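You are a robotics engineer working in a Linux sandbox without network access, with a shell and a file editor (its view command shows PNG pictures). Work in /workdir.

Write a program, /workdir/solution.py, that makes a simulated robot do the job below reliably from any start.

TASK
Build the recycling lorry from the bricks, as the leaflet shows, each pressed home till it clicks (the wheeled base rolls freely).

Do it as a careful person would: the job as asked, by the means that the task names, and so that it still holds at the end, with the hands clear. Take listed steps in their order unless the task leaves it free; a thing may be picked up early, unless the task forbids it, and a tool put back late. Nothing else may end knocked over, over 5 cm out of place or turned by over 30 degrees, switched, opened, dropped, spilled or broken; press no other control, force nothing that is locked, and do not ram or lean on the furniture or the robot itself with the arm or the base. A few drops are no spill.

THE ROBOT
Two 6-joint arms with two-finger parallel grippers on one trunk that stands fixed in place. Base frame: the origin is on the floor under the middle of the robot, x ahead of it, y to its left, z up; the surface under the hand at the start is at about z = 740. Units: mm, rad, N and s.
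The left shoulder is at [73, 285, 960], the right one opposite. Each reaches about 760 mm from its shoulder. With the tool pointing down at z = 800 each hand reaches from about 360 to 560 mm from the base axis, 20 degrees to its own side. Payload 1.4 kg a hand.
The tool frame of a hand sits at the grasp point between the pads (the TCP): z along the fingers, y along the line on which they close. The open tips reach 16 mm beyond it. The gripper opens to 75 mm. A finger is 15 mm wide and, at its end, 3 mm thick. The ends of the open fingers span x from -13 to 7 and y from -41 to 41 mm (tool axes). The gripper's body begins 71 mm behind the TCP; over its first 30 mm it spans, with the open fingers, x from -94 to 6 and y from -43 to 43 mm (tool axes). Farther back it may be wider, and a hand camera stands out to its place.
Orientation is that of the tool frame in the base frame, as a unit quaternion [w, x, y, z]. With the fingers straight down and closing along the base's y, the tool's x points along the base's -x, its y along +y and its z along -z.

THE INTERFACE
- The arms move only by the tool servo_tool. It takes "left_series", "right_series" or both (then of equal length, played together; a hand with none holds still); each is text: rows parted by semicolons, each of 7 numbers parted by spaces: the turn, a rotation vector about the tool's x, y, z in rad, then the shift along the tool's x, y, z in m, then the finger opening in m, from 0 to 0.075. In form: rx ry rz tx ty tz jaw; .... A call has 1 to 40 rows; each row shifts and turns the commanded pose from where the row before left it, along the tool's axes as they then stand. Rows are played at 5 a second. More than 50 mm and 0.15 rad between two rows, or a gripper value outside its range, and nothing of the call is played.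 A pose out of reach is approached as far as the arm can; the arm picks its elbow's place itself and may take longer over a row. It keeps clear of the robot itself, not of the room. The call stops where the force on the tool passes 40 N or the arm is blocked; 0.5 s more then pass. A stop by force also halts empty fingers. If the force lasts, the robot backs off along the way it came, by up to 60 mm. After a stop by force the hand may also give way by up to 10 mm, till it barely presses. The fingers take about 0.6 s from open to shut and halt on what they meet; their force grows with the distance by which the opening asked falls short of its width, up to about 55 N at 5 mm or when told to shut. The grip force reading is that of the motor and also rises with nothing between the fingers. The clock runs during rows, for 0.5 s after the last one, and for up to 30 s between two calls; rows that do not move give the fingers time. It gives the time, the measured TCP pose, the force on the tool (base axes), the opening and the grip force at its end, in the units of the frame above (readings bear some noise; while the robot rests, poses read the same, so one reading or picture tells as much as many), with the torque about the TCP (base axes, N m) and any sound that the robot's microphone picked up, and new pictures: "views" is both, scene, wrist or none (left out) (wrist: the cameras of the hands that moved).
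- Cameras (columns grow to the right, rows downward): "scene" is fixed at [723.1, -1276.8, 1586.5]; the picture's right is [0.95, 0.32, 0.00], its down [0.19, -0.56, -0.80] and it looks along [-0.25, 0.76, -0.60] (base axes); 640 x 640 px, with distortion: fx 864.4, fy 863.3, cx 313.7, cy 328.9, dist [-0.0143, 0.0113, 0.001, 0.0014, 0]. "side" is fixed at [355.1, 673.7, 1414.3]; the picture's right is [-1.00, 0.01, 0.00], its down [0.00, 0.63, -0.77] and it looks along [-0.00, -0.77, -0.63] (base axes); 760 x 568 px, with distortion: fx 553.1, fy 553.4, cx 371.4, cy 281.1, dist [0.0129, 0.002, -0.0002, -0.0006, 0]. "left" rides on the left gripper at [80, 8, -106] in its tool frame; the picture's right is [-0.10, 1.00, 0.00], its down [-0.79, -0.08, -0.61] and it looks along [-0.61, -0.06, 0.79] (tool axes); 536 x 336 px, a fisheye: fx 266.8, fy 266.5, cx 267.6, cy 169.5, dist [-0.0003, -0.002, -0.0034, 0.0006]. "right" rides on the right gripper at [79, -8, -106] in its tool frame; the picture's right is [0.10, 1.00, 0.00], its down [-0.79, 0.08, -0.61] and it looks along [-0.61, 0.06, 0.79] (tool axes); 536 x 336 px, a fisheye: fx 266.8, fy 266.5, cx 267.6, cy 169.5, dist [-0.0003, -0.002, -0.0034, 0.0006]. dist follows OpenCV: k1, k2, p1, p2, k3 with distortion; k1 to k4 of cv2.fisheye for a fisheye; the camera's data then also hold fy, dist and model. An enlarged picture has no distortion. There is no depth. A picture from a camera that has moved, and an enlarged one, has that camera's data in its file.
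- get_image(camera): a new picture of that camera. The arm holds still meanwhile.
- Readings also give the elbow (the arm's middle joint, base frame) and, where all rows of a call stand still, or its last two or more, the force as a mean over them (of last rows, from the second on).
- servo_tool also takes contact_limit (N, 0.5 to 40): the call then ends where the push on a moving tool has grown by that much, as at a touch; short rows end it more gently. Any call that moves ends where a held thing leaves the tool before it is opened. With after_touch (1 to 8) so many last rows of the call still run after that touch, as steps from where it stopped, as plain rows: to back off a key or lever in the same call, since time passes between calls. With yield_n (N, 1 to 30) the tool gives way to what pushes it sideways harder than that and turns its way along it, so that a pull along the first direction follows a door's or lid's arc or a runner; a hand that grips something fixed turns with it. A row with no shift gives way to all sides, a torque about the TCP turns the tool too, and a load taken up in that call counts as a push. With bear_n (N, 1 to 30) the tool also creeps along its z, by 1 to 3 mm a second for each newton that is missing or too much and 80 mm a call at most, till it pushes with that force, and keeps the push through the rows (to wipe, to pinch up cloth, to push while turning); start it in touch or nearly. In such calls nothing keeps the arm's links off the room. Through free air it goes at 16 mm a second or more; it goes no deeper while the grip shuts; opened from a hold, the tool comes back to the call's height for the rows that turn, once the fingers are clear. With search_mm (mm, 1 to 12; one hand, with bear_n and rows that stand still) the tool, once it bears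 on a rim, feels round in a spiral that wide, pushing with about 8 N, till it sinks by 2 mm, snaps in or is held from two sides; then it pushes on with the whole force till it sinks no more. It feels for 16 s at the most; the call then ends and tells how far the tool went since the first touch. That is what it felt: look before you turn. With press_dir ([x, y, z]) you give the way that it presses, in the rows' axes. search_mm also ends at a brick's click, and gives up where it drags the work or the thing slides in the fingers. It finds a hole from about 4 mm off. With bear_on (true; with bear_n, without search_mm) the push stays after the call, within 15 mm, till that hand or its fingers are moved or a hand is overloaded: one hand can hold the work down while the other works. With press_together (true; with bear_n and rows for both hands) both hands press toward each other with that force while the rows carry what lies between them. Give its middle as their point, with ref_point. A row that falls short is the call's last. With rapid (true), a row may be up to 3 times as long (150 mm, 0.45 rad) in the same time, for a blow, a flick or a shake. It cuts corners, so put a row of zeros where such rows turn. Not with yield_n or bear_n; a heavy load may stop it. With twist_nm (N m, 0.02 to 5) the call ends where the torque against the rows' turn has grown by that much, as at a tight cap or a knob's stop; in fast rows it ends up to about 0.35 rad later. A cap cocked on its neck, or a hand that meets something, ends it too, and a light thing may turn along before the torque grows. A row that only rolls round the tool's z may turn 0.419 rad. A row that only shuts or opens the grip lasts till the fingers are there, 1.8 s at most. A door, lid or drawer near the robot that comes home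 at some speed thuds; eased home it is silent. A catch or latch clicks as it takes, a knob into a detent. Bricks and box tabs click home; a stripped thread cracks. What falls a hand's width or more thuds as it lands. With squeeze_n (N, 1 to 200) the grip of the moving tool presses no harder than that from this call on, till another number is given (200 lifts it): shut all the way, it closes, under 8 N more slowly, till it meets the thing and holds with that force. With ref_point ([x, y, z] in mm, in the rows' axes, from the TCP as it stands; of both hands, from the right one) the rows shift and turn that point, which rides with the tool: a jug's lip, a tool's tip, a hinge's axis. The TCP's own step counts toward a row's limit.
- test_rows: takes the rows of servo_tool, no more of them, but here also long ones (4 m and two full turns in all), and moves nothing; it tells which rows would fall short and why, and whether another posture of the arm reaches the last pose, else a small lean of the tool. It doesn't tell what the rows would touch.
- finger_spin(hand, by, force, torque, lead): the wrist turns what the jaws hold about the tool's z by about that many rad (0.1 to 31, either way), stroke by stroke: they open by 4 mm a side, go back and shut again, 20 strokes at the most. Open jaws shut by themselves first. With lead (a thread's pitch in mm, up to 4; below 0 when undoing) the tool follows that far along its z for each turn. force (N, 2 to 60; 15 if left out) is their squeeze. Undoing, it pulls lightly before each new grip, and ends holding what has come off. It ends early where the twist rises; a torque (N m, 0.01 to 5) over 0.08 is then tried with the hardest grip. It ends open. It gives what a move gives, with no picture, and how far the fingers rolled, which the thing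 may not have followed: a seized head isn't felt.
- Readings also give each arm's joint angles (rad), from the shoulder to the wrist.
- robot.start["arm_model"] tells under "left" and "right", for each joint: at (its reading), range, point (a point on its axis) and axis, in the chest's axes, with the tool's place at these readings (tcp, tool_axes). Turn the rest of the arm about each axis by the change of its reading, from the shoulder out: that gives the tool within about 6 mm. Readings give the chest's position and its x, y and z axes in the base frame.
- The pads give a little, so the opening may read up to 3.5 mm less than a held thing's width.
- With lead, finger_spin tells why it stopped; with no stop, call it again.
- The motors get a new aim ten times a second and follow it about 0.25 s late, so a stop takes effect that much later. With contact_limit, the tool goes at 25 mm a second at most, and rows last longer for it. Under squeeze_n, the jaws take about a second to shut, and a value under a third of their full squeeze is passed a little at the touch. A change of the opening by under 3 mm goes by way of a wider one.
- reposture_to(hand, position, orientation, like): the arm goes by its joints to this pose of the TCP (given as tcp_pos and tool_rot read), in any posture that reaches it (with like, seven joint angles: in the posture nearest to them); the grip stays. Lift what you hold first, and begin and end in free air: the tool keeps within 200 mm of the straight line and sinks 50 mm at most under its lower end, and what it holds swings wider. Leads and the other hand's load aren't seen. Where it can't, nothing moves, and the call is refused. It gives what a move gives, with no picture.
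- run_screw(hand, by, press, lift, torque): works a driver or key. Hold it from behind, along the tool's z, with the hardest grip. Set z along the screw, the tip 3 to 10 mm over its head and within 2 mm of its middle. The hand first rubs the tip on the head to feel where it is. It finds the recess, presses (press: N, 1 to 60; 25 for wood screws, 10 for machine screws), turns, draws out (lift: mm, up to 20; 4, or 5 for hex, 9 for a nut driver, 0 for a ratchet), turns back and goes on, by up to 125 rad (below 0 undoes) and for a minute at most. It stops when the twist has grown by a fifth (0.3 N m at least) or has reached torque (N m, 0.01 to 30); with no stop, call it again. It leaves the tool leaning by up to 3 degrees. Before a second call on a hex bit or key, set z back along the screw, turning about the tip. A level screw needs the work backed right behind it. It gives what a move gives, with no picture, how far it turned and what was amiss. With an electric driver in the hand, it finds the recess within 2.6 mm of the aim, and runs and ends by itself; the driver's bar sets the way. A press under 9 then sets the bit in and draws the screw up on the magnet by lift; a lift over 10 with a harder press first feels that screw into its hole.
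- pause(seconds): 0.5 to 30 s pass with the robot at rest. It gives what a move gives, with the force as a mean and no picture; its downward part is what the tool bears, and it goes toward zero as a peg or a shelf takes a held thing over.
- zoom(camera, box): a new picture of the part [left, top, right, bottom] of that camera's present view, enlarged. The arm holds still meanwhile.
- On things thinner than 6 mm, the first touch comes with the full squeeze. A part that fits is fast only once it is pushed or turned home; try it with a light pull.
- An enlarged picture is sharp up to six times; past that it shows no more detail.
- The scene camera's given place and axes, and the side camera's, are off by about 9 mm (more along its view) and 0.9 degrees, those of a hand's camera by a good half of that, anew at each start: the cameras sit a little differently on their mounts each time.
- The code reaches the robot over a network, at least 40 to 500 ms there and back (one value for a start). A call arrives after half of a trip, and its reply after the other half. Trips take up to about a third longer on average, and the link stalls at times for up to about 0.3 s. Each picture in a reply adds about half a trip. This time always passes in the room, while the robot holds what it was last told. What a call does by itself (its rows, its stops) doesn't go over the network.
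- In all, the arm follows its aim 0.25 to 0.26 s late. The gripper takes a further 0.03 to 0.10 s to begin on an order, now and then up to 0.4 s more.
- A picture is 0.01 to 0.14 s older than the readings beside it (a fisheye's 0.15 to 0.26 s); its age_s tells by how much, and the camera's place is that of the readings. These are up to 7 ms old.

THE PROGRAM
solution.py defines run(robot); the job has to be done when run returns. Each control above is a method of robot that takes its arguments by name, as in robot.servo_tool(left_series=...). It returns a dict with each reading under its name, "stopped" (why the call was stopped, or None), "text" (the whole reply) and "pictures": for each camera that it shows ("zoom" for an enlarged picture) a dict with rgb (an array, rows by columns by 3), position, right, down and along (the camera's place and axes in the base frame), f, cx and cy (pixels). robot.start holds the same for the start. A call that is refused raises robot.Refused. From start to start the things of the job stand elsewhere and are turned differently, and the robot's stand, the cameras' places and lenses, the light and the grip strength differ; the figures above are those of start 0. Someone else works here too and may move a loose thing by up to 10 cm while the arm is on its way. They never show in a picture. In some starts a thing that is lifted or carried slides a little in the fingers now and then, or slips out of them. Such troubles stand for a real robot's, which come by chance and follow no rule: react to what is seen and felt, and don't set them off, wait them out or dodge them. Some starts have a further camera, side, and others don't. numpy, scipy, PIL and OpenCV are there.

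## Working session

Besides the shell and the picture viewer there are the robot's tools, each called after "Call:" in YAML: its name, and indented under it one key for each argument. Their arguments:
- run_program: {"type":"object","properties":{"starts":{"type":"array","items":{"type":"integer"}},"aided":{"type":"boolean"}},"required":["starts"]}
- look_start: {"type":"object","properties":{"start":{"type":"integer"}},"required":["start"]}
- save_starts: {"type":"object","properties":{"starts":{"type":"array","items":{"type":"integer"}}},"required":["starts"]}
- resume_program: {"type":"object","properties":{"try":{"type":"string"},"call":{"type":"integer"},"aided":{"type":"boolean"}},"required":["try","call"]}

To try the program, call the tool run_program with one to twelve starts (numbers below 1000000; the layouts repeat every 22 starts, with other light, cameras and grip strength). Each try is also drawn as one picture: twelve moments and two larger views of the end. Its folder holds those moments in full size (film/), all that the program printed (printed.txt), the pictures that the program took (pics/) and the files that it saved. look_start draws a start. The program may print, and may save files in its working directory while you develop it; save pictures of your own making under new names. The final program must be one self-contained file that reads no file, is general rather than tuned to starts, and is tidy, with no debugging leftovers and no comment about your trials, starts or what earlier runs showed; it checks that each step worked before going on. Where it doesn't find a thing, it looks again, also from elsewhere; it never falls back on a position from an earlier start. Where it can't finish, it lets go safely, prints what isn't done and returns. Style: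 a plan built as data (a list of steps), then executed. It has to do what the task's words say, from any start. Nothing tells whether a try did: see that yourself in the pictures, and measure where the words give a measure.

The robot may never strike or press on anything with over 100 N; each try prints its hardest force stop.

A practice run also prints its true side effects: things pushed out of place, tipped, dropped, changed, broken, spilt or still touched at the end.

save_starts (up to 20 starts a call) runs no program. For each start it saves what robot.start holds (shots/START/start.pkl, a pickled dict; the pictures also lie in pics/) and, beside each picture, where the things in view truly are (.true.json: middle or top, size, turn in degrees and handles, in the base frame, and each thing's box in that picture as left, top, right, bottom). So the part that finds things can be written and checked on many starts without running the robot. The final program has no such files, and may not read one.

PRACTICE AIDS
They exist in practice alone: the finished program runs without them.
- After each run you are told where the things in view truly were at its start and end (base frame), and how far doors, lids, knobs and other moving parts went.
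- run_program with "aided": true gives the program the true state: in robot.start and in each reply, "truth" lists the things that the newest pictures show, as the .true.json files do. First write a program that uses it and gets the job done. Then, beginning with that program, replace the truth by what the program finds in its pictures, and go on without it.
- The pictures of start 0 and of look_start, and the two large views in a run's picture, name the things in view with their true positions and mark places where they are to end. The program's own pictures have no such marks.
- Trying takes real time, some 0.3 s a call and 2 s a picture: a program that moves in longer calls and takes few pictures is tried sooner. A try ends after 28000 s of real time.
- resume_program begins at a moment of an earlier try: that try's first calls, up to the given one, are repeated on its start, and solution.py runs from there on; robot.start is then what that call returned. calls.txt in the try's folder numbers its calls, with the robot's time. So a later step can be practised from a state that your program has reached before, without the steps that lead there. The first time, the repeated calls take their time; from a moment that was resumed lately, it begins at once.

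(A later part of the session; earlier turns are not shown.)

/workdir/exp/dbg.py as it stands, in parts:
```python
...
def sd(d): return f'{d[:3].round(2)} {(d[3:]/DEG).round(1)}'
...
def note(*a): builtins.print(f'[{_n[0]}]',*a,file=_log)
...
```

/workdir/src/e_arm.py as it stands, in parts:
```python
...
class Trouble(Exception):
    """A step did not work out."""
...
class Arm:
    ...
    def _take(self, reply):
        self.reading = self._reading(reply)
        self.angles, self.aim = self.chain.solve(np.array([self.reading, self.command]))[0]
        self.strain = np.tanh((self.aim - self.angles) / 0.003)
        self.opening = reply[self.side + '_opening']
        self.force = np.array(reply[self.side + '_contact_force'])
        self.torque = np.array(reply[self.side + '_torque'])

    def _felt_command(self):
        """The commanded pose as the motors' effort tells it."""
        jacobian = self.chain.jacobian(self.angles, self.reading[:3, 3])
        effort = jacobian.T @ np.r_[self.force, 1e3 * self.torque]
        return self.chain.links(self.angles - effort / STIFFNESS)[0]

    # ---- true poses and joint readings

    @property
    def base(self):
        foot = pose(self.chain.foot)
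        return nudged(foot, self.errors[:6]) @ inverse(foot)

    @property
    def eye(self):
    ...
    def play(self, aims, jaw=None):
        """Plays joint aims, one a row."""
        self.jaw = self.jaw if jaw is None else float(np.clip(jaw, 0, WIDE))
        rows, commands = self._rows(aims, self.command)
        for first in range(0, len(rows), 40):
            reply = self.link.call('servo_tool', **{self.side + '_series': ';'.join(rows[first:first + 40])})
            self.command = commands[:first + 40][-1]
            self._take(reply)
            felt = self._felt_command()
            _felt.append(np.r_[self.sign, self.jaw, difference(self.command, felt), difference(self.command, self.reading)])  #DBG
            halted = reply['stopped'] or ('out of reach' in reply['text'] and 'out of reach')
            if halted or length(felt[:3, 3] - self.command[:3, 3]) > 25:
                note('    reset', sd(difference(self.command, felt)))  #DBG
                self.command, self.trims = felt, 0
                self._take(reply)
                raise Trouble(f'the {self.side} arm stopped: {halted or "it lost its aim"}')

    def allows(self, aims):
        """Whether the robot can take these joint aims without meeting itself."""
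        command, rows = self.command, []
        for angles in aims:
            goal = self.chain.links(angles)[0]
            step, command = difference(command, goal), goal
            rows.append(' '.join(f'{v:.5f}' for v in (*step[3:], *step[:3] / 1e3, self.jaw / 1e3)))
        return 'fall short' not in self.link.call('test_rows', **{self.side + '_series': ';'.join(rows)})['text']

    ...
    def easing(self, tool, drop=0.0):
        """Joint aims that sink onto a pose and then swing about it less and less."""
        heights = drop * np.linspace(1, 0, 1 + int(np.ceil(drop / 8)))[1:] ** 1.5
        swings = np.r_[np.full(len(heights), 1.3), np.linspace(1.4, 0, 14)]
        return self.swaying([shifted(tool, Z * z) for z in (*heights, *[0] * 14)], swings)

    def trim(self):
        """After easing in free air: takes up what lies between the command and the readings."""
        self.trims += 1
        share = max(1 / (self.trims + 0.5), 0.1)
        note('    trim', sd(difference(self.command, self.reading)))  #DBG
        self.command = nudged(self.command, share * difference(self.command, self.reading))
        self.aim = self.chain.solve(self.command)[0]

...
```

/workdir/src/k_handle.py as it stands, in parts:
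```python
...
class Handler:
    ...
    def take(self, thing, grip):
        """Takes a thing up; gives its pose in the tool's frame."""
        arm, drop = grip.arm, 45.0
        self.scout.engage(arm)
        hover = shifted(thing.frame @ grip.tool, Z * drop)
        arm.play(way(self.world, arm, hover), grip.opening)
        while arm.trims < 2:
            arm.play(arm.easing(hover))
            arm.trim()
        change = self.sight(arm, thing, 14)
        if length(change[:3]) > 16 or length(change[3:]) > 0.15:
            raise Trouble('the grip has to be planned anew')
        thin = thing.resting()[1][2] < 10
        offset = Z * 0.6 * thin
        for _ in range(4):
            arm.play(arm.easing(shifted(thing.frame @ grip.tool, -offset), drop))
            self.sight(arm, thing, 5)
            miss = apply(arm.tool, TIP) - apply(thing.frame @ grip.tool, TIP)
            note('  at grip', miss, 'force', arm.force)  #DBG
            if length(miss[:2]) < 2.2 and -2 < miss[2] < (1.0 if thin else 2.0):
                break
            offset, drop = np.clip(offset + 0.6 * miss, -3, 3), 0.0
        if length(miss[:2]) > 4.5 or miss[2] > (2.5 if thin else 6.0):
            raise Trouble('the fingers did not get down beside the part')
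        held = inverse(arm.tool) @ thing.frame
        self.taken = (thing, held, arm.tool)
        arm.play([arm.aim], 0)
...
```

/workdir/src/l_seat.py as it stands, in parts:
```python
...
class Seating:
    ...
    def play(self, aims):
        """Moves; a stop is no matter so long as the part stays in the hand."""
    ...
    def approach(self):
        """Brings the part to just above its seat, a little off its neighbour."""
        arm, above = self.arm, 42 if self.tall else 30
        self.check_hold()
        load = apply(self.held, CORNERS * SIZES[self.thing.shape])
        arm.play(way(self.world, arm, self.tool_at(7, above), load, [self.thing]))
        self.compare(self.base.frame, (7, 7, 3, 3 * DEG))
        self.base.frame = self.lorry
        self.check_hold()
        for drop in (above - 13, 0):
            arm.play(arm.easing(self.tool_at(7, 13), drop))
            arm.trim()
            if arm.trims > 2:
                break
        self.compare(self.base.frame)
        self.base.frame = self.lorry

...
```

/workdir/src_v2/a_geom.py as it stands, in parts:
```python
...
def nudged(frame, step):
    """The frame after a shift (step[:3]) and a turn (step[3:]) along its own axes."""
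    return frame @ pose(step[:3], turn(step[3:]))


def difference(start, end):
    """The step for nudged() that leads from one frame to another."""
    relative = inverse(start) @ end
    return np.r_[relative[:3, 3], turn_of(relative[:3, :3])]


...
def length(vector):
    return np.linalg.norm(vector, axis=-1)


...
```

Call:
run_program:
  starts: [0,21,4,7,16,9]

```text
start 0: the program ran to its end; ended at 39 s after 31 calls; force stops 0; side effects: none; picture: runs/022_start0/film.png
truly, at the start (base frame, mm): dark grey wheeled base middle [448.0, -276.0, 767.0], turned -108.0 degrees; blue two-by-three brick middle [333.0, 296.0, 752.0], turned 35.0 degrees; yellow two-by-three brick middle [294.0, -305.0, 761.0], turned -124.0 degrees; red two-by-three brick middle [349.0, -89.0, 761.0], turned 79.0 degrees; green two-by-three brick middle [356.0, 92.0, 761.0], turned -116.0 degrees; black two-by-three brick middle [289.0, 175.0, 761.0], turned 54.0 degrees; white two-by-three brick middle [508.0, -99.0, 761.0], turned 15.0 degrees; blue two-by-three brick middle [513.0, 25.0, 761.0], turned 54.0 degrees; yellow two-by-three brick middle [297.0, 21.0, 761.0], turned -91.0 degrees; red two-by-three brick middle [406.0, 23.0, 761.0], turned 96.0 degrees; green two-by-three brick middle [465.0, 102.0, 761.0], turned -166.0 degrees; orange two-by-three sloped brick middle [293.0, -656.0, 752.0], turned 120.0 degrees; light blue two-by-three brick middle [250.0, -151.0, 760.0], turned -80.0 degrees; grey two-by-three building tile middle [383.0, -663.0, 743.0], turned -58.0 degrees; grey two-by-three building tile middle [406.0, -485.0, 752.0], turned 87.0 degrees; grey two-by-three building tile middle [220.0, -564.0, 748.0], turned 108.0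 degrees
truly, at the end (base frame, mm): dark grey wheeled base middle [448.0, -276.0, 767.0], turned -108.0 degrees; blue two-by-three brick middle [333.0, 296.0, 752.0], turned 35.0 degrees; yellow two-by-three brick middle [294.0, -305.0, 761.0], turned -124.0 degrees; red two-by-three brick middle [349.0, -89.0, 761.0], turned 79.0 degrees; green two-by-three brick middle [356.0, 92.0, 761.0], turned -116.0 degrees; black two-by-three brick middle [289.0, 175.0, 761.0], turned 54.0 degrees; white two-by-three brick middle [508.0, -99.0, 761.0], turned 15.0 degrees; blue two-by-three brick middle [513.0, 25.0, 761.0], turned 54.0 degrees; yellow two-by-three brick middle [297.0, 21.0, 761.0], turned -91.0 degrees; red two-by-three brick middle [406.0, 23.0, 761.0], turned 96.0 degrees; green two-by-three brick middle [465.0, 102.0, 761.0], turned -166.0 degrees; orange two-by-three sloped brick middle [293.0, -656.0, 752.0], turned 120.0 degrees; light blue two-by-three brick middle [250.0, -151.0, 760.0], turned -80.0 degrees; grey two-by-three building tile middle [383.0, -663.0, 743.0], turned -58.0 degrees; grey two-by-three building tile middle [406.0, -485.0, 752.0], turned 87.0 degrees; grey two-by-three building tile middle [220.0, -564.0, 748.0], turned 108.0 degrees
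Stopped: the left arm stopped: it lost its aim.
Not done: survey, berth_base, fit green brick, fit red brick, fit yellow brick, fit blue brick, fit white brick, fit black brick, fit green brick, fit red brick, fit yellow brick, fit blue brick, fit light blue brick, fit orange slope, fit grey tile, fit grey tile, fit grey tile, fit grey tile, fit white plate, fit orange bar, inspect

start 21: the program ran to its end; ended at 45 s after 34 calls; force stops 0; side effects: none; picture: runs/022_start21/film.png
truly, at the start (base frame, mm): dark grey wheeled base middle [487.0, -296.0, 767.0], turned -106.0 degrees; blue two-by-three brick middle [457.0, 79.0, 761.0], turned 21.0 degrees; yellow two-by-three brick middle [407.0, -528.0, 761.0], turned -109.0 degrees; red two-by-three brick middle [258.0, -505.0, 760.0], turned 46.0 degrees; green two-by-three brick middle [370.0, 184.0, 761.0], turned -94.0 degrees; black two-by-three brick middle [420.0, -137.0, 761.0], turned -165.0 degrees; white two-by-three brick middle [522.0, 3.0, 761.0], turned 29.0 degrees; blue two-by-three brick middle [298.0, -173.0, 761.0], turned -15.0 degrees; yellow two-by-three brick middle [317.0, 299.0, 752.0], turned 133.0 degrees; red two-by-three brick middle [201.0, -211.0, 752.0], turned -89.0 degrees; green two-by-three brick middle [491.0, 171.0, 761.0], turned -161.0 degrees; orange two-by-three sloped brick middle [236.0, -359.0, 760.0], turned -160.0 degrees; light blue two-by-three brick middle [224.0, 121.0, 758.0], turned -164.0 degrees; grey two-by-three building tile middle [276.0, -588.0, 752.0], turned 153.0 degrees; grey two-by-three building tile middle [340.0, -601.0, 751.0], turned -92.0 degrees; grey two-by-three building tile middle [485.0, -475.0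, 752.0], turned -74.0 degrees
truly, at the end (base frame, mm): dark grey wheeled base middle [487.0, -296.0, 767.0], turned -106.0 degrees; blue two-by-three brick middle [457.0, 79.0, 761.0], turned 21.0 degrees; yellow two-by-three brick middle [407.0, -528.0, 761.0], turned -109.0 degrees; red two-by-three brick middle [258.0, -505.0, 760.0], turned 46.0 degrees; green two-by-three brick middle [370.0, 184.0, 761.0], turned -94.0 degrees; black two-by-three brick middle [420.0, -137.0, 761.0], turned -165.0 degrees; white two-by-three brick middle [522.0, 3.0, 761.0], turned 29.0 degrees; blue two-by-three brick middle [298.0, -173.0, 761.0], turned -15.0 degrees; yellow two-by-three brick middle [317.0, 299.0, 752.0], turned 133.0 degrees; red two-by-three brick middle [201.0, -211.0, 752.0], turned -89.0 degrees; green two-by-three brick middle [491.0, 171.0, 761.0], turned -161.0 degrees; orange two-by-three sloped brick middle [236.0, -359.0, 760.0], turned -160.0 degrees; light blue two-by-three brick middle [224.0, 121.0, 758.0], turned -164.0 degrees; grey two-by-three building tile middle [276.0, -588.0, 752.0], turned 153.0 degrees; grey two-by-three building tile middle [340.0, -601.0, 751.0], turned -92.0 degrees; grey two-by-three building tile middle [485.0, -475.0, 752.0], turned -74.0 degrees
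Stopped: the right arm stopped: it lost its aim.
Not done: survey, berth_base, fit green brick, fit red brick, fit yellow brick, fit blue brick, fit white brick, fit black brick, fit green brick, fit red brick, fit yellow brick, fit blue brick, fit light blue brick, fit orange slope, fit grey tile, fit grey tile, fit grey tile, fit grey tile, fit white plate, fit orange bar, inspect

start 4: the program ran to its end; ended at 35 s after 27 calls; force stops 0; side effects: none; picture: runs/022_start4/film.png
truly, at the start (base frame, mm): dark grey wheeled base middle [441.0, -200.0, 767.0], turned 94.0 degrees; blue two-by-three brick middle [249.0, -247.0, 760.0], turned -162.0 degrees; yellow two-by-three brick middle [428.0, -378.0, 761.0], turned 50.0 degrees; red two-by-three brick middle [288.0, -157.0, 761.0], turned 117.0 degrees; green two-by-three brick middle [498.0, 223.0, 761.0], turned -126.0 degrees; black two-by-three brick middle [493.0, 303.0, 752.0], turned -178.0 degrees; white two-by-three brick middle [284.0, 292.0, 752.0], turned 126.0 degrees; blue two-by-three brick middle [474.0, 23.0, 761.0], turned 118.0 degrees; yellow two-by-three brick middle [332.0, 121.0, 761.0], turned 32.0 degrees; red two-by-three brick middle [220.0, 86.0, 756.0], turned -90.0 degrees; green two-by-three brick middle [518.0, -41.0, 761.0], turned -173.0 degrees; orange two-by-three sloped brick middle [216.0, -64.0, 756.0], turned 77.0 degrees; light blue two-by-three brick middle [305.0, -1.0, 761.0], turned -161.0 degrees; grey two-by-three building tile middle [254.0, -465.0, 752.0], turned 44.0 degrees; grey two-by-three building tile middle [216.0, -574.0, 743.0], turned 39.0 degrees; grey two-by-three building tile middle [295.0, -591.0, 743.0],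 turned 28.0 degrees
truly, at the end (base frame, mm): dark grey wheeled base middle [441.0, -200.0, 767.0], turned 94.0 degrees; blue two-by-three brick middle [249.0, -247.0, 760.0], turned -162.0 degrees; yellow two-by-three brick middle [428.0, -378.0, 761.0], turned 50.0 degrees; red two-by-three brick middle [288.0, -157.0, 761.0], turned 117.0 degrees; green two-by-three brick middle [498.0, 223.0, 761.0], turned -126.0 degrees; black two-by-three brick middle [493.0, 303.0, 752.0], turned -178.0 degrees; white two-by-three brick middle [284.0, 292.0, 752.0], turned 126.0 degrees; blue two-by-three brick middle [474.0, 23.0, 761.0], turned 118.0 degrees; yellow two-by-three brick middle [332.0, 121.0, 761.0], turned 32.0 degrees; red two-by-three brick middle [220.0, 86.0, 756.0], turned -90.0 degrees; green two-by-three brick middle [518.0, -41.0, 761.0], turned -173.0 degrees; orange two-by-three sloped brick middle [216.0, -64.0, 756.0], turned 77.0 degrees; light blue two-by-three brick middle [305.0, -1.0, 761.0], turned -161.0 degrees; grey two-by-three building tile middle [254.0, -465.0, 752.0], turned 44.0 degrees; grey two-by-three building tile middle [216.0, -574.0, 743.0], turned 39.0 degrees; grey two-by-three building tile middle [295.0, -591.0, 743.0], turned 28.0 degrees
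Stopped: the left arm stopped: it lost its aim.
Not done: survey, berth_base, fit green brick, fit grey tile, fit white brick, fit white plate, fit orange bar, fit red brick, fit grey tile, fit yellow brick, fit orange slope, fit grey tile, inspect

start 7: the program ran to its end; ended at 37 s after 26 calls; force stops 0; side effects: none; picture: runs/022_start7/film.png
truly, at the start (base frame, mm): dark grey wheeled base middle [563.0, -118.0, 767.0], turned -165.0 degrees; blue two-by-three brick middle [443.0, 223.0, 761.0], turned -102.0 degrees; yellow two-by-three brick middle [414.0, -138.0, 761.0], turned 120.0 degrees; red two-by-three brick middle [551.0, -233.0, 761.0], turned 37.0 degrees; green two-by-three brick middle [423.0, -44.0, 761.0], turned -6.0 degrees; black two-by-three brick middle [658.0, 252.0, 761.0], turned -58.0 degrees; white two-by-three brick middle [417.0, 380.0, 752.0], turned -34.0 degrees; blue two-by-three brick middle [646.0, 183.0, 761.0], turned -42.0 degrees; yellow two-by-three brick middle [645.0, 106.0, 761.0], turned -41.0 degrees; red two-by-three brick middle [560.0, 160.0, 761.0], turned -109.0 degrees; green two-by-three brick middle [365.0, -207.0, 756.0], turned 5.0 degrees; orange two-by-three sloped brick middle [564.0, -308.0, 761.0], turned 15.0 degrees; light blue two-by-three brick middle [368.0, 189.0, 757.0], turned -27.0 degrees; grey two-by-three building tile middle [626.0, -392.0, 752.0], turned 112.0 degrees; grey two-by-three building tile middle [387.0, -430.0, 751.0], turned 172.0 degrees; grey two-by-three building tile middle [390.0, -501.0, 751.0], turned 32.0 degrees
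truly, at the end (base frame, mm): dark grey wheeled base middle [563.0, -118.0, 767.0], turned -165.0 degrees; blue two-by-three brick middle [443.0, 223.0, 761.0], turned -102.0 degrees; yellow two-by-three brick middle [414.0, -138.0, 761.0], turned 120.0 degrees; red two-by-three brick middle [551.0, -233.0, 761.0], turned 37.0 degrees; green two-by-three brick middle [423.0, -44.0, 761.0], turned -6.0 degrees; black two-by-three brick middle [658.0, 252.0, 761.0], turned -58.0 degrees; white two-by-three brick middle [417.0, 380.0, 752.0], turned -34.0 degrees; blue two-by-three brick middle [646.0, 183.0, 761.0], turned -42.0 degrees; yellow two-by-three brick middle [645.0, 106.0, 761.0], turned -41.0 degrees; red two-by-three brick middle [560.0, 160.0, 761.0], turned -109.0 degrees; green two-by-three brick middle [365.0, -207.0, 756.0], turned 5.0 degrees; orange two-by-three sloped brick middle [564.0, -308.0, 761.0], turned 15.0 degrees; light blue two-by-three brick middle [368.0, 189.0, 757.0], turned -27.0 degrees; grey two-by-three building tile middle [626.0, -392.0, 752.0], turned 112.0 degrees; grey two-by-three building tile middle [387.0, -430.0, 751.0], turned 172.0 degrees; grey two-by-three building tile middle [390.0, -501.0, 751.0], turned 32.0 degrees
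Stopped: the left arm stopped: it lost its aim.
Not done: survey, berth_base, fit green brick, fit grey tile, fit white brick, fit white plate, fit orange bar, fit red brick, fit grey tile, fit yellow brick, fit orange slope, fit grey tile, inspect
EXC Trouble('the left arm stopped: out of reach')

start 16: the program ran to its end; ended at 42 s after 26 calls; force stops 0; side effects: none; picture: runs/022_start16/film.png
truly, at the start (base frame, mm): dark grey wheeled base middle [530.0, -207.0, 767.0], turned 87.0 degrees; blue two-by-three brick middle [303.0, -195.0, 760.0], turned -136.0 degrees; yellow two-by-three brick middle [487.0, -462.0, 761.0], turned -171.0 degrees; red two-by-three brick middle [289.0, -390.0, 760.0], turned -85.0 degrees; green two-by-three brick middle [521.0, 148.0, 761.0], turned 128.0 degrees; black two-by-three brick middle [548.0, 37.0, 761.0], turned 38.0 degrees; white two-by-three brick middle [280.0, 281.0, 752.0], turned -180.0 degrees; blue two-by-three brick middle [558.0, -27.0, 761.0], turned -90.0 degrees; yellow two-by-three brick middle [345.0, 205.0, 761.0], turned -41.0 degrees; red two-by-three brick middle [301.0, 10.0, 760.0], turned 51.0 degrees; green two-by-three brick middle [379.0, -77.0, 761.0], turned -77.0 degrees; orange two-by-three sloped brick middle [361.0, -487.0, 761.0], turned 2.0 degrees; light blue two-by-three brick middle [392.0, 57.0, 761.0], turned -136.0 degrees; grey two-by-three building tile middle [497.0, -605.0, 743.0], turned -137.0 degrees; grey two-by-three building tile middle [438.0, -219.0, 752.0], turned 35.0 degrees; grey two-by-three building tile middle [478.0, -345.0, 752.0], turned 108.0 degrees
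truly, at the end (base frame, mm): dark grey wheeled base middle [530.0, -207.0, 767.0], turned 87.0 degrees; blue two-by-three brick middle [303.0, -195.0, 760.0], turned -136.0 degrees; yellow two-by-three brick middle [487.0, -462.0, 761.0], turned -171.0 degrees; red two-by-three brick middle [289.0, -390.0, 760.0], turned -85.0 degrees; green two-by-three brick middle [521.0, 148.0, 761.0], turned 128.0 degrees; black two-by-three brick middle [548.0, 37.0, 761.0], turned 38.0 degrees; white two-by-three brick middle [280.0, 281.0, 752.0], turned -180.0 degrees; blue two-by-three brick middle [558.0, -27.0, 761.0], turned -90.0 degrees; yellow two-by-three brick middle [345.0, 205.0, 761.0], turned -41.0 degrees; red two-by-three brick middle [301.0, 10.0, 760.0], turned 51.0 degrees; green two-by-three brick middle [379.0, -77.0, 761.0], turned -77.0 degrees; orange two-by-three sloped brick middle [361.0, -487.0, 761.0], turned 2.0 degrees; light blue two-by-three brick middle [392.0, 57.0, 761.0], turned -136.0 degrees; grey two-by-three building tile middle [497.0, -605.0, 743.0], turned -137.0 degrees; grey two-by-three building tile middle [438.0, -219.0, 752.0], turned 35.0 degrees; grey two-by-three building tile middle [478.0, -345.0, 752.0], turned 108.0 degrees
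Stopped: the left arm stopped: it lost its aim.
Not done: survey, berth_base, fit green brick, fit grey tile, fit white brick, fit white plate, fit orange bar, fit red brick, fit grey tile, fit yellow brick, fit orange slope, fit grey tile, inspect
EXC Trouble('the left arm stopped: it lost its aim')

start 9: the program ran to its end; ended at 47 s after 38 calls; force stops 0; side effects: none; picture: runs/022_start9/film.png
truly, at the start (base frame, mm): dark grey wheeled base middle [585.0, -222.0, 767.0], turned -89.0 degrees; blue two-by-three brick middle [403.0, -19.0, 760.0], turned -43.0 degrees; yellow two-by-three brick middle [429.0, -236.0, 761.0], turned -111.0 degrees; red two-by-three brick middle [425.0, -143.0, 761.0], turned -123.0 degrees; green two-by-three brick middle [616.0, 206.0, 759.0], turned 90.0 degrees; black two-by-three brick middle [435.0, -76.0, 761.0], turned -175.0 degrees; white two-by-three brick middle [383.0, 208.0, 756.0], turned 41.0 degrees; blue two-by-three brick middle [625.0, 41.0, 761.0], turned -132.0 degrees; yellow two-by-three brick middle [504.0, -247.0, 761.0], turned -167.0 degrees; red two-by-three brick middle [526.0, 255.0, 752.0], turned -153.0 degrees; green two-by-three brick middle [477.0, 86.0, 761.0], turned -163.0 degrees; orange two-by-three sloped brick middle [563.0, -455.0, 761.0], turned -79.0 degrees; light blue two-by-three brick middle [378.0, 54.0, 758.0], turned -119.0 degrees; grey two-by-three building tile middle [380.0, -446.0, 750.0], turned -55.0 degrees; grey two-by-three building tile middle [566.0, -534.0, 752.0], turned -139.0 degrees; grey two-by-three building tile middle [370.0, -521.0, 748.0], turned -23.0 degrees
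truly, at the end (base frame, mm): dark grey wheeled base middle [585.0, -222.0, 767.0], turned -89.0 degrees; blue two-by-three brick middle [403.0, -19.0, 760.0], turned -43.0 degrees; yellow two-by-three brick middle [429.0, -236.0, 761.0], turned -111.0 degrees; red two-by-three brick middle [425.0, -143.0, 761.0], turned -123.0 degrees; green two-by-three brick middle [616.0, 206.0, 759.0], turned 90.0 degrees; black two-by-three brick middle [435.0, -76.0, 761.0], turned -175.0 degrees; white two-by-three brick middle [383.0, 208.0, 756.0], turned 41.0 degrees; blue two-by-three brick middle [625.0, 41.0, 761.0], turned -132.0 degrees; yellow two-by-three brick middle [504.0, -247.0, 761.0], turned -167.0 degrees; red two-by-three brick middle [526.0, 255.0, 752.0], turned -153.0 degrees; green two-by-three brick middle [477.0, 86.0, 761.0], turned -163.0 degrees; orange two-by-three sloped brick middle [563.0, -455.0, 761.0], turned -79.0 degrees; light blue two-by-three brick middle [378.0, 54.0, 758.0], turned -119.0 degrees; grey two-by-three building tile middle [380.0, -446.0, 750.0], turned -55.0 degrees; grey two-by-three building tile middle [566.0, -534.0, 752.0], turned -139.0 degrees; grey two-by-three building tile middle [370.0, -521.0, 748.0], turned -23.0 degrees
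Stopped: the right arm stopped: it lost its aim.
Not done: survey, berth_base, fit green brick, fit red brick, fit yellow brick, fit blue brick, fit white brick, fit black brick, fit green brick, fit red brick, fit yellow brick, fit blue brick, fit light blue brick, fit orange slope, fit grey tile, fit grey tile, fit grey tile, fit grey tile, fit white plate, fit orange bar, inspect
```

```bash
cd /workdir; python3 - <<'EOF'
import numpy as np
np.set_printoptions(precision=1,suppress=True,linewidth=200)
for s in (0,9):
    f=np.load(f'runs/022_start{s}/felt.npy'); f[:,5:8]*=57.3; f[:,11:14]*=57.3
    print(f[:12])
EOF
head -20 runs/022_start0/log.txt | cut -c1-200; grep -n "reset\|silently\|command" src_v1/e_arm.py | head -30
```

```text
[[ -1.   75.   -2.7  -1.   -1.3   0.5  -0.2  -0.1  -3.1  -0.1  -4.4   0.3  -0.7   0.1]
 [  1.   75.   21.4   0.1  -1.1  -0.9   5.9   0.1  -0.7  -3.1   0.1  -0.1   0.6  -0.5]
 [  1.   75.  -27.3  -6.4  -6.1   2.   -7.3  -0.4   0.4   1.   -2.    0.1  -0.5   0.1]
 [  1.   75.   42.3   7.3 -11.3  -2.   11.8   0.5  23.9   4.8  -9.3  -1.5   7.1   0.1]
 [  1.   75.  -10.9   2.5  -3.1  -0.7  -2.1   0.1 -18.9   1.7  -2.8  -0.6  -3.9   0. ]
 [  1.   75.  -42.4  -6.9 -18.9   2.3 -11.8  -0.1 -15.6   2.  -10.9   0.2  -4.9   0.3]
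 [  1.   75.   41.2   7.1 -14.4  -2.4  11.1  -0.3  26.1   5.3 -11.   -1.8   7.5  -0.1]
 [  1.   75.    3.8   2.    2.5  -0.3   0.6   0.5 -12.2   1.6   2.   -0.3  -3.2   0.1]
 [  1.   75.  -43.   -9.  -11.    3.  -11.2   0.1 -15.    2.9  -5.2   0.3  -4.2   0.7]
 [  1.   75.   42.7  10.3 -17.6  -3.4  11.6   0.6  25.5   6.1 -15.1  -2.4   7.2  -0.2]
 [  1.   75.   -3.5  -0.9  -0.8  -0.   -0.8  -0.4 -16.   -0.9  -1.6  -0.1  -3.8  -0.5]
 [  1.   75.  -45.8 -12.7 -19.6   3.7 -12.2  -0.5 -15.7   0.1 -12.3   0.7  -4.7  -0.2]]
[[ -1.   75.  -14.1  -0.5  -0.8   0.5  -4.3  -0.2   1.5   0.5   0.4   0.2  -0.4  -0.6]
 [  1.   75.   17.5   3.5   0.2  -1.2   4.8  -0.1   0.3   2.2  -0.1  -0.9   0.6  -0.3]
 [  1.   75.  -20.4  -7.6  -5.8   1.8  -5.9  -0.2  -1.3   1.6  -0.9  -0.5  -0.9   0.2]
 [  1.   75.    9.2   5.5   5.3  -2.    3.1   0.3  -0.8   0.7   2.6  -0.7   0.5   0.3]
 [  1.   75.   24.5   3.9   0.2  -1.3   6.9   0.2  -3.9  -0.3   2.   -0.3  -0.1  -0. ]
 [ -1.   75.    1.8   1.1  -1.3  -0.4   0.1   0.4   0.9  -0.6  -4.4   0.1  -0.3   0.6]
 [ -1.   75.  -20.    0.7  -2.9  -0.2  -5.4   0.    0.9   0.1  -1.5  -0.2  -0.3  -0.1]
 [ -1.   75.   29.9  -2.8  -1.9   0.3   8.    0.1   0.6  -0.8   0.4  -0.3   0.9  -0.1]
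 [ -1.   75.  -19.8   3.1   3.6  -0.3  -5.4  -0.1 -28.    2.9   2.8  -0.2  -7.3   0.1]
 [ -1.   75.  -52.6   2.8 -21.5  -0.3 -15.2  -0.6 -27.1   2.7 -13.9  -0.6  -8.8  -0.3]
 [ -1.   75.   45.6   7.  -14.5  -1.   12.8   0.5  23.    2.7  -9.   -0.    7.2   0.7]
 [ -1.   75.  -12.5  -0.2   4.2   0.   -2.9   0.  -20.5  -4.3   1.4   1.1  -4.9  -0. ]]
[0]     reset [-27.28  -6.35  -6.12] [ 2.  -7.3 -0.4]
[0]  TROUBLE the left arm stopped: it lost its aim
[0]     reset [ 42.35   7.29 -11.32] [-2.  11.8  0.5]
[0]  TROUBLE the left arm stopped: it lost its aim
[0]     reset [-42.44  -6.9  -18.87] [  2.3 -11.8  -0.1]
[0]  TROUBLE the left arm stopped: it lost its aim
[0]     reset [ 41.23   7.08 -14.35] [-2.4 11.1 -0.3]
[0]  TROUBLE the left arm stopped: it lost its aim
[0]     reset [-42.97  -9.01 -10.99] [  3.  -11.2   0.1]
[0]  TROUBLE the left arm stopped: it lost its aim
[0]     reset [ 42.67  10.27 -17.64] [-3.4 11.6  0.6]
[0]  TROUBLE the left arm stopped: it lost its aim
[0]     reset [-45.84 -12.74 -19.59] [  3.7 -12.2  -0.5]
[0]  TROUBLE the left arm stopped: it lost its aim
[0]     reset [ 40.75  10.63 -16.18] [-3.6 10.3  0.4]
[0]  TROUBLE the left arm stopped: it lost its aim
[0]     reset [-35.18  -2.83  -7.41] [ 2.2 -8.9 -0.4]
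[0]  TROUBLE the left arm stopped: it lost its aim
[0]     reset [ 43.33   5.74 -14.04] [-2.  12.3 -0. ]
[0]  TROUBLE the left arm stopped: it lost its aim
63:        self.command = self._reading(robot.start)
66:        self.mount = inverse(self.command) @ camera_pose(self.lens)
75:        self.angles, self.aim = self.chain.solve(np.array([self.reading, self.command]))[0]
117:    def _rows(self, aims, command):
118:        """The rows that lead through the joint aims, and the commanded pose after each."""
119:        rows, commands = [], []
122:            step = difference(command, goal)
124:                step = difference(command, goal) / left
126:                command = nudged(command, step)
128:                commands.append(command)
129:        return rows, commands
134:        rows, commands = self._rows(aims, self.command)
142:            self.command = self._reading(reply) if halted else commands[:first + 40][-1]
150:        command, rows = self.command, []
153:            step, command = difference(command, goal), goal
172:        """After easing in free air: takes up what lies between the command and the readings."""
175:        note('    trim', sd(difference(self.command, self.reading)))  #DBG
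176:        self.command = nudged(self.command, share * difference(self.command, self.reading))
177:        self.aim = self.chain.solve(self.command)[0]
```

```bash
cd /workdir && python3 - <<'EOF'
def sub(f,a,b,n=1):
    s=open('src/'+f).read(); assert s.count(a)>=1,(f,a); open('src/'+f,'w').write(s.replace(a,b) if n==0 else s.replace(a,b,n))
s=open('src/e_arm.py').read()
a=s.index('    def _felt_command'); b=s.index('    # ---- true poses')
s=s[:a]+s[b:]
a=s.index('            felt = self._felt_command()'); b=s.index('    def allows')
s=s[:a]+'''            halted = reply['stopped'] or ('out of reach' in reply['text'] and 'out of reach')
            if halted or length(self.reading[:3, 3] - self.command[:3, 3]) > 28:
                note('    reset', sd(difference(self.command, self.reading)))  #DBG
                self.command, self.trims = self.reading, 0
                self._take(reply)
                raise Trouble(f'the {self.side} arm stopped: {halted or "it is far off its aim"}')

'''+s[b:]
open('src/e_arm.py','w').write(s)
sub('e_arm.py','''        self.torque = np.array(reply[self.side + '_torque'])
''','')
sub('e_arm.py','''        self.force = np.array(reply[self.side + '_contact_force'])
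''','''        self.force = np.array(reply[self.side + '_contact_force'])  #DBG
''')
sub('e_arm.py','''        self.trims += 1
        share = max(1 / (self.trims + 0.5), 0.1)
        note('    trim', sd(difference(self.command, self.reading)))  #DBG
        self.command = nudged(self.command, share * difference(self.command, self.reading))
''','''        offset = difference(self.command, self.reading)
        self.trims = self.trims + 1 if length(offset[:3]) < 5 else 0
        note('    trim', sd(offset))  #DBG
        self.command = nudged(self.command, offset * np.clip(1 / (self.trims + 0.5), 0.1, 1))
''')
sub('k_handle.py','''        while arm.trims < 2:
            arm.play(arm.easing(hover))
            arm.trim()
''','''        for _ in range(4):
            if arm.trims < 2:
                arm.play(arm.easing(hover))
                arm.trim()
''')
sub('l_seat.py','for drop in (above - 13, 0):','for drop in (above - 13, 0, 0, 0):')
EOF
sed -i "/np.save('felt.npy'/d" exp/dbg.py; ./build.sh; grep -n "trim" runs/021_start21/log.txt | head -20
```

```text
2053 solution.py
114:[1]     trim [0.64 1.48 1.84] [-0.2  0.1  0. ]
115:[1]     trim [0.1  0.08 0.17] [-0.2 -0.   0. ]
131:[6]     trim [1.94 0.14 0.61] [-0.2  0.3  0.1]
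132:[6]     trim [0.29 0.63 0.96] [-0.1  0.2  0. ]
148:[15]     trim [-0.43  0.93 -0.43] [ 0.  -0.1 -0.1]
179:[28]     trim [ 0.1  -0.57 -0.45] [ 0.2  0.  -0.1]
201:[33]     trim [ 7.86  1.52 13.88] [-0.8  1.5 -0. ]
203:[33]     trim [6.22 1.23 8.34] [-0.2  1.2 -0.1]
214:[37]     trim [0.   0.31 0.59] [ 0.  -0.1  0. ]
295:[55]     trim [ 0.04 -1.14  0.19] [ 0.1 -0.2 -0.2]
413:[81]     trim [-0.7  -0.83  1.08] [0.1 0.  0.1]
453:[92]     trim [0.04 0.33 0.36] [ 0.  -0.1 -0. ]
511:[107]     trim [0.49 0.3  0.35] [-0.2 -0.2  0.1]
580:[122]     trim [ 0.84  1.   -0.26] [-0.  -0.1  0.1]
629:[132]     trim [4.03 5.1  5.78] [-1.2  0.7  0.3]
631:[132]     trim [2.48 1.5  4.25] [-0.4  0.5 -0. ]
647:[137]     trim [-0.17  0.93  2.31] [-0.3 -0.1 -0. ]
695:[150]     trim [1.43 0.07 2.45] [-0.3  0.2  0. ]
```

Call:
run_program:
  starts: [0,21,4,7,16,9]

```text
start 0: the program ran to its end; ended at 1064 s after 842 calls; force stops 1, the hardest at 40 N; side effects: none; picture: runs/023_start0/film.png
truly, at the start (base frame, mm): dark grey wheeled base middle [448.0, -276.0, 767.0], turned -108.0 degrees; blue two-by-three brick middle [333.0, 296.0, 752.0], turned 35.0 degrees; yellow two-by-three brick middle [294.0, -305.0, 761.0], turned -124.0 degrees; red two-by-three brick middle [349.0, -89.0, 761.0], turned 79.0 degrees; green two-by-three brick middle [356.0, 92.0, 761.0], turned -116.0 degrees; black two-by-three brick middle [289.0, 175.0, 761.0], turned 54.0 degrees; white two-by-three brick middle [508.0, -99.0, 761.0], turned 15.0 degrees; blue two-by-three brick middle [513.0, 25.0, 761.0], turned 54.0 degrees; yellow two-by-three brick middle [297.0, 21.0, 761.0], turned -91.0 degrees; red two-by-three brick middle [406.0, 23.0, 761.0], turned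 96.0 degrees; green two-by-three brick middle [465.0, 102.0, 761.0], turned -166.0 degrees; orange two-by-three sloped brick middle [293.0, -656.0, 752.0], turned 120.0 degrees; light blue two-by-three brick middle [250.0, -151.0, 760.0], turned -80.0 degrees; grey two-by-three building tile middle [383.0, -663.0, 743.0], turned -58.0 degrees; grey two-by-three building tile middle [406.0, -485.0, 752.0], turned 87.0 degrees; grey two-by-three building tile middle [220.0, -564.0, 748.0], turned 108.0 degrees
truly, at the end (base frame, mm): dark grey wheeled base middle [427.0, -275.0, 767.0], turned -89.0 degrees; blue two-by-three brick middle [428.0, -323.0, 812.0], turned 1.0 degrees; yellow two-by-three brick middle [427.0, -291.0, 793.0], turned 1.0 degrees; red two-by-three brick middle [426.0, -259.0, 793.0], turned -179.0 degrees; green two-by-three brick middle [426.0, -227.0, 793.0], turned -179.0 degrees; black two-by-three brick middle [428.0, -355.0, 793.0], turned -179.0 degrees; white two-by-three brick middle [425.0, -195.0, 793.0], turned -179.0 degrees; blue two-by-three brick middle [428.0, -323.0, 793.0], turned 1.0 degrees; yellow two-by-three brick middle [427.0, -291.0, 812.0], turned 1.0 degrees; red two-by-three brick middle [426.0, -259.0, 812.0], turned -179.0 degrees; green two-by-three brick middle [426.0, -227.0, 812.0], turned -179.0 degrees; orange two-by-three sloped brick middle [428.0, -355.0, 812.0], turned -88.0 degrees; light blue two-by-three brick middle [425.0, -195.0, 812.0], turned -179.0 degrees; grey two-by-three building tile middle [383.0, -663.0, 743.0], turned -58.0 degrees; grey two-by-three building tile middle [406.0, -485.0, 752.0], turned 87.0 degrees; grey two-by-three building tile middle [220.0, -564.0, 748.0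], turned 108.0 degrees
Stopped: the right arm stopped: out of reach.
Not done: fit grey tile, fit grey tile, fit grey tile, fit grey tile, fit white plate, fit orange bar, inspect

start 21: the program ran to its end; ended at 1588 s after 882 calls; force stops 3, the hardest at 40 N; side effects: none; picture: runs/023_start21/film.png
truly, at the start (base frame, mm): dark grey wheeled base middle [487.0, -296.0, 767.0], turned -106.0 degrees; blue two-by-three brick middle [457.0, 79.0, 761.0], turned 21.0 degrees; yellow two-by-three brick middle [407.0, -528.0, 761.0], turned -109.0 degrees; red two-by-three brick middle [258.0, -505.0, 760.0], turned 46.0 degrees; green two-by-three brick middle [370.0, 184.0, 761.0], turned -94.0 degrees; black two-by-three brick middle [420.0, -137.0, 761.0], turned -165.0 degrees; white two-by-three brick middle [522.0, 3.0, 761.0], turned 29.0 degrees; blue two-by-three brick middle [298.0, -173.0, 761.0], turned -15.0 degrees; yellow two-by-three brick middle [317.0, 299.0, 752.0], turned 133.0 degrees; red two-by-three brick middle [201.0, -211.0, 752.0], turned -89.0 degrees; green two-by-three brick middle [491.0, 171.0, 761.0], turned -161.0 degrees; orange two-by-three sloped brick middle [236.0, -359.0, 760.0], turned -160.0 degrees; light blue two-by-three brick middle [224.0, 121.0, 758.0], turned -164.0 degrees; grey two-by-three building tile middle [276.0, -588.0, 752.0], turned 153.0 degrees; grey two-by-three building tile middle [340.0, -601.0, 751.0], turned -92.0 degrees; grey two-by-three building tile middle [485.0, -475.0, 752.0], turned -74.0 degrees
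truly, at the end (base frame, mm): dark grey wheeled base middle [447.0, -336.0, 767.0], turned -98.0 degrees; blue two-by-three brick middle [440.0, -383.0, 812.0], turned -8.0 degrees; yellow two-by-three brick middle [444.0, -351.0, 793.0], turned -8.0 degrees; red two-by-three brick middle [449.0, -320.0, 793.0], turned 172.0 degrees; green two-by-three brick middle [453.0, -288.0, 812.0], turned -9.0 degrees; black two-by-three brick middle [435.0, -415.0, 793.0], turned 172.0 degrees; white two-by-three brick middle [458.0, -256.0, 793.0], turned 172.0 degrees; blue two-by-three brick middle [440.0, -383.0, 793.0], turned -8.0 degrees; yellow two-by-three brick middle [444.0, -351.0, 812.0], turned 172.0 degrees; red two-by-three brick middle [449.0, -320.0, 812.0], turned -8.0 degrees; green two-by-three brick middle [453.0, -288.0, 793.0], turned 172.0 degrees; orange two-by-three sloped brick middle [435.0, -415.0, 812.0], turned -98.0 degrees; light blue two-by-three brick middle [458.0, -256.0, 812.0], turned -8.0 degrees; grey two-by-three building tile middle [276.0, -588.0, 752.0], turned 153.0 degrees; grey two-by-three building tile middle [338.0, -602.0, 751.0], turned -104.0 degrees; grey two-by-three building tile middle [453.0, -288.0, 823.0], turned -9.0 degrees
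Stopped: the fingers did not get down beside the part.
Not done: fit grey tile, fit grey tile, fit white plate, fit orange bar, inspect

start 4: the program ran to its end; ended at 1110 s after 646 calls; force stops 1, the hardest at 40 N; side effects: none; picture: runs/023_start4/film.png
truly, at the start (base frame, mm): dark grey wheeled base middle [441.0, -200.0, 767.0], turned 94.0 degrees; blue two-by-three brick middle [249.0, -247.0, 760.0], turned -162.0 degrees; yellow two-by-three brick middle [428.0, -378.0, 761.0], turned 50.0 degrees; red two-by-three brick middle [288.0, -157.0, 761.0], turned 117.0 degrees; green two-by-three brick middle [498.0, 223.0, 761.0], turned -126.0 degrees; black two-by-three brick middle [493.0, 303.0, 752.0], turned -178.0 degrees; white two-by-three brick middle [284.0, 292.0, 752.0], turned 126.0 degrees; blue two-by-three brick middle [474.0, 23.0, 761.0], turned 118.0 degrees; yellow two-by-three brick middle [332.0, 121.0, 761.0], turned 32.0 degrees; red two-by-three brick middle [220.0, 86.0, 756.0], turned -90.0 degrees; green two-by-three brick middle [518.0, -41.0, 761.0], turned -173.0 degrees; orange two-by-three sloped brick middle [216.0, -64.0, 756.0], turned 77.0 degrees; light blue two-by-three brick middle [305.0, -1.0, 761.0], turned -161.0 degrees; grey two-by-three building tile middle [254.0, -465.0, 752.0], turned 44.0 degrees; grey two-by-three building tile middle [216.0, -574.0, 743.0], turned 39.0 degrees; grey two-by-three building tile middle [295.0, -591.0, 743.0], turned 28.0 degrees
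truly, at the end (base frame, mm): dark grey wheeled base middle [758.0, -523.0, 758.0], turned 135.0 degrees; blue two-by-three brick middle [250.0, -247.0, 760.0], turned -162.0 degrees; yellow two-by-three brick middle [791.0, -557.0, 784.0], turned 45.0 degrees; red two-by-three brick middle [746.0, -511.0, 784.0], turned -135.0 degrees; green two-by-three brick middle [498.0, 223.0, 761.0], turned -125.0 degrees; black two-by-three brick middle [493.0, 303.0, 752.0], turned -178.0 degrees; white two-by-three brick middle [700.0, -465.0, 785.0], turned -135.0 degrees; blue two-by-three brick middle [474.0, 23.0, 761.0], turned 118.0 degrees; yellow two-by-three brick middle [332.0, 121.0, 761.0], turned 32.0 degrees; red two-by-three brick middle [219.0, 86.0, 756.0], turned -90.0 degrees; green two-by-three brick middle [724.0, -489.0, 784.0], turned -135.0 degrees; orange two-by-three sloped brick middle [814.0, -580.0, 784.0], turned -45.0 degrees; light blue two-by-three brick middle [305.0, -1.0, 761.0], turned -161.0 degrees; grey two-by-three building tile middle [724.0, -489.0, 794.0], turned -135.0 degrees; grey two-by-three building tile middle [791.0, -557.0, 794.0], turned 45.0 degrees; grey two-by-three building tile middle [746.0, -511.0, 795.0], turned -135.0 degrees
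Stopped: the dark grey base is not where it was.
Not done: inspect

start 7: the program ran to its end; ended at 749 s after 476 calls; force stops 0; side effects: none; picture: runs/023_start7/film.png
truly, at the start (base frame, mm): dark grey wheeled base middle [563.0, -118.0, 767.0], turned -165.0 degrees; blue two-by-three brick middle [443.0, 223.0, 761.0], turned -102.0 degrees; yellow two-by-three brick middle [414.0, -138.0, 761.0], turned 120.0 degrees; red two-by-three brick middle [551.0, -233.0, 761.0], turned 37.0 degrees; green two-by-three brick middle [423.0, -44.0, 761.0], turned -6.0 degrees; black two-by-three brick middle [658.0, 252.0, 761.0], turned -58.0 degrees; white two-by-three brick middle [417.0, 380.0, 752.0], turned -34.0 degrees; blue two-by-three brick middle [646.0, 183.0, 761.0], turned -42.0 degrees; yellow two-by-three brick middle [645.0, 106.0, 761.0], turned -41.0 degrees; red two-by-three brick middle [560.0, 160.0, 761.0], turned -109.0 degrees; green two-by-three brick middle [365.0, -207.0, 756.0], turned 5.0 degrees; orange two-by-three sloped brick middle [564.0, -308.0, 761.0], turned 15.0 degrees; light blue two-by-three brick middle [368.0, 189.0, 757.0], turned -27.0 degrees; grey two-by-three building tile middle [626.0, -392.0, 752.0], turned 112.0 degrees; grey two-by-three building tile middle [387.0, -430.0, 751.0], turned 172.0 degrees; grey two-by-three building tile middle [390.0, -501.0, 751.0], turned 32.0 degrees
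truly, at the end (base frame, mm): dark grey wheeled base middle [476.0, -155.0, 767.0], turned -82.0 degrees; blue two-by-three brick middle [443.0, 223.0, 761.0], turned -102.0 degrees; yellow two-by-three brick middle [485.0, -404.0, 761.0], turned 150.0 degrees; red two-by-three brick middle [503.0, -333.0, 761.0], turned 120.0 degrees; green two-by-three brick middle [450.0, 11.0, 761.0], turned -60.0 degrees; black two-by-three brick middle [658.0, 252.0, 761.0], turned -58.0 degrees; white two-by-three brick middle [465.0, -76.0, 793.0], turned 8.0 degrees; blue two-by-three brick middle [646.0, 183.0, 761.0], turned -42.0 degrees; yellow two-by-three brick middle [645.0, 106.0, 761.0], turned -41.0 degrees; red two-by-three brick middle [560.0, 160.0, 761.0], turned -109.0 degrees; green two-by-three brick middle [469.0, -108.0, 793.0], turned 8.0 degrees; orange two-by-three sloped brick middle [564.0, -308.0, 761.0], turned 15.0 degrees; light blue two-by-three brick middle [368.0, 189.0, 757.0], turned -27.0 degrees; grey two-by-three building tile middle [469.0, -108.0, 803.0], turned -172.0 degrees; grey two-by-three building tile middle [387.0, -430.0, 751.0], turned 172.0 degrees; grey two-by-three building tile middle [390.0, -501.0, 751.0], turned 32.0 degrees
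Stopped: the fingers did not get down beside the part.
Not done: fit white plate, fit orange bar, fit red brick, fit grey tile, fit yellow brick, fit orange slope, fit grey tile, inspect

start 16: the program ran to its end; ended at 1488 s after 732 calls; force stops 2, the hardest at 40 N; side effects: none; picture: runs/023_start16/film.png
truly, at the start (base frame, mm): dark grey wheeled base middle [530.0, -207.0, 767.0], turned 87.0 degrees; blue two-by-three brick middle [303.0, -195.0, 760.0], turned -136.0 degrees; yellow two-by-three brick middle [487.0, -462.0, 761.0], turned -171.0 degrees; red two-by-three brick middle [289.0, -390.0, 760.0], turned -85.0 degrees; green two-by-three brick middle [521.0, 148.0, 761.0], turned 128.0 degrees; black two-by-three brick middle [548.0, 37.0, 761.0], turned 38.0 degrees; white two-by-three brick middle [280.0, 281.0, 752.0], turned -180.0 degrees; blue two-by-three brick middle [558.0, -27.0, 761.0], turned -90.0 degrees; yellow two-by-three brick middle [345.0, 205.0, 761.0], turned -41.0 degrees; red two-by-three brick middle [301.0, 10.0, 760.0], turned 51.0 degrees; green two-by-three brick middle [379.0, -77.0, 761.0], turned -77.0 degrees; orange two-by-three sloped brick middle [361.0, -487.0, 761.0], turned 2.0 degrees; light blue two-by-three brick middle [392.0, 57.0, 761.0], turned -136.0 degrees; grey two-by-three building tile middle [497.0, -605.0, 743.0], turned -137.0 degrees; grey two-by-three building tile middle [438.0, -219.0, 752.0], turned 35.0 degrees; grey two-by-three building tile middle [478.0, -345.0, 752.0], turned 108.0 degrees
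truly, at the end (base frame, mm): dark grey wheeled base middle [405.0, -247.0, 767.0], turned 110.0 degrees; blue two-by-three brick middle [303.0, -195.0, 760.0], turned -136.0 degrees; yellow two-by-three brick middle [487.0, -462.0, 761.0], turned -171.0 degrees; red two-by-three brick middle [400.0, -232.0, 793.0], turned 20.0 degrees; green two-by-three brick middle [521.0, 148.0, 761.0], turned 128.0 degrees; black two-by-three brick middle [548.0, 37.0, 761.0], turned 38.0 degrees; white two-by-three brick middle [378.0, -172.0, 793.0], turned 20.0 degrees; blue two-by-three brick middle [558.0, -27.0, 761.0], turned -90.0 degrees; yellow two-by-three brick middle [345.0, 205.0, 761.0], turned -41.0 degrees; red two-by-three brick middle [302.0, 10.0, 760.0], turned 51.0 degrees; green two-by-three brick middle [389.0, -202.0, 793.0], turned 20.0 degrees; orange two-by-three sloped brick middle [361.0, -487.0, 761.0], turned 2.0 degrees; light blue two-by-three brick middle [392.0, 57.0, 761.0], turned -136.0 degrees; grey two-by-three building tile middle [497.0, -605.0, 743.0], turned -137.0 degrees; grey two-by-three building tile middle [350.0, 112.0, 752.0], turned 149.0 degrees; grey two-by-three building tile middle [389.0, -202.0, 803.0], turned -160.0 degrees
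Stopped: the fingers did not get down beside the part.
Not done: fit grey tile, fit yellow brick, fit orange slope, fit grey tile, inspect

start 9: the program ran to its end; ended at 1465 s after 815 calls; force stops 1, the hardest at 40 N; side effects: none; picture: runs/023_start9/film.png
truly, at the start (base frame, mm): dark grey wheeled base middle [585.0, -222.0, 767.0], turned -89.0 degrees; blue two-by-three brick middle [403.0, -19.0, 760.0], turned -43.0 degrees; yellow two-by-three brick middle [429.0, -236.0, 761.0], turned -111.0 degrees; red two-by-three brick middle [425.0, -143.0, 761.0], turned -123.0 degrees; green two-by-three brick middle [616.0, 206.0, 759.0], turned 90.0 degrees; black two-by-three brick middle [435.0, -76.0, 761.0], turned -175.0 degrees; white two-by-three brick middle [383.0, 208.0, 756.0], turned 41.0 degrees; blue two-by-three brick middle [625.0, 41.0, 761.0], turned -132.0 degrees; yellow two-by-three brick middle [504.0, -247.0, 761.0], turned -167.0 degrees; red two-by-three brick middle [526.0, 255.0, 752.0], turned -153.0 degrees; green two-by-three brick middle [477.0, 86.0, 761.0], turned -163.0 degrees; orange two-by-three sloped brick middle [563.0, -455.0, 761.0], turned -79.0 degrees; light blue two-by-three brick middle [378.0, 54.0, 758.0], turned -119.0 degrees; grey two-by-three building tile middle [380.0, -446.0, 750.0], turned -55.0 degrees; grey two-by-three building tile middle [566.0, -534.0, 752.0], turned -139.0 degrees; grey two-by-three building tile middle [370.0, -521.0, 748.0], turned -23.0 degrees
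truly, at the end (base frame, mm): dark grey wheeled base middle [470.0, -336.0, 768.0], turned -102.0 degrees; blue two-by-three brick middle [461.0, -383.0, 794.0], turned -12.0 degrees; yellow two-by-three brick middle [435.0, -236.0, 761.0], turned -111.0 degrees; red two-by-three brick middle [474.0, -320.0, 794.0], turned -12.0 degrees; green two-by-three brick middle [475.0, -320.0, 813.0], turned 168.0 degrees; black two-by-three brick middle [476.0, -462.0, 761.0], turned 165.0 degrees; white two-by-three brick middle [487.0, -257.0, 793.0], turned 168.0 degrees; blue two-by-three brick middle [625.0, 41.0, 761.0], turned -132.0 degrees; yellow two-by-three brick middle [468.0, -351.0, 794.0], turned 168.0 degrees; red two-by-three brick middle [468.0, -351.0, 813.0], turned -12.0 degrees; green two-by-three brick middle [481.0, -289.0, 794.0], turned 168.0 degrees; orange two-by-three sloped brick middle [563.0, -455.0, 761.0], turned -79.0 degrees; light blue two-by-three brick middle [378.0, 54.0, 758.0], turned -118.0 degrees; grey two-by-three building tile middle [380.0, -446.0, 750.0], turned -55.0 degrees; grey two-by-three building tile middle [566.0, -534.0, 752.0], turned -139.0 degrees; grey two-by-three building tile middle [370.0, -521.0, 748.0], turned -23.0 degrees
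Stopped: the lorry is not where it was.
Not done: fit yellow brick, fit blue brick, fit light blue brick, fit orange slope, fit grey tile, fit grey tile, fit grey tile, fit grey tile, fit white plate, fit orange bar, inspect
```

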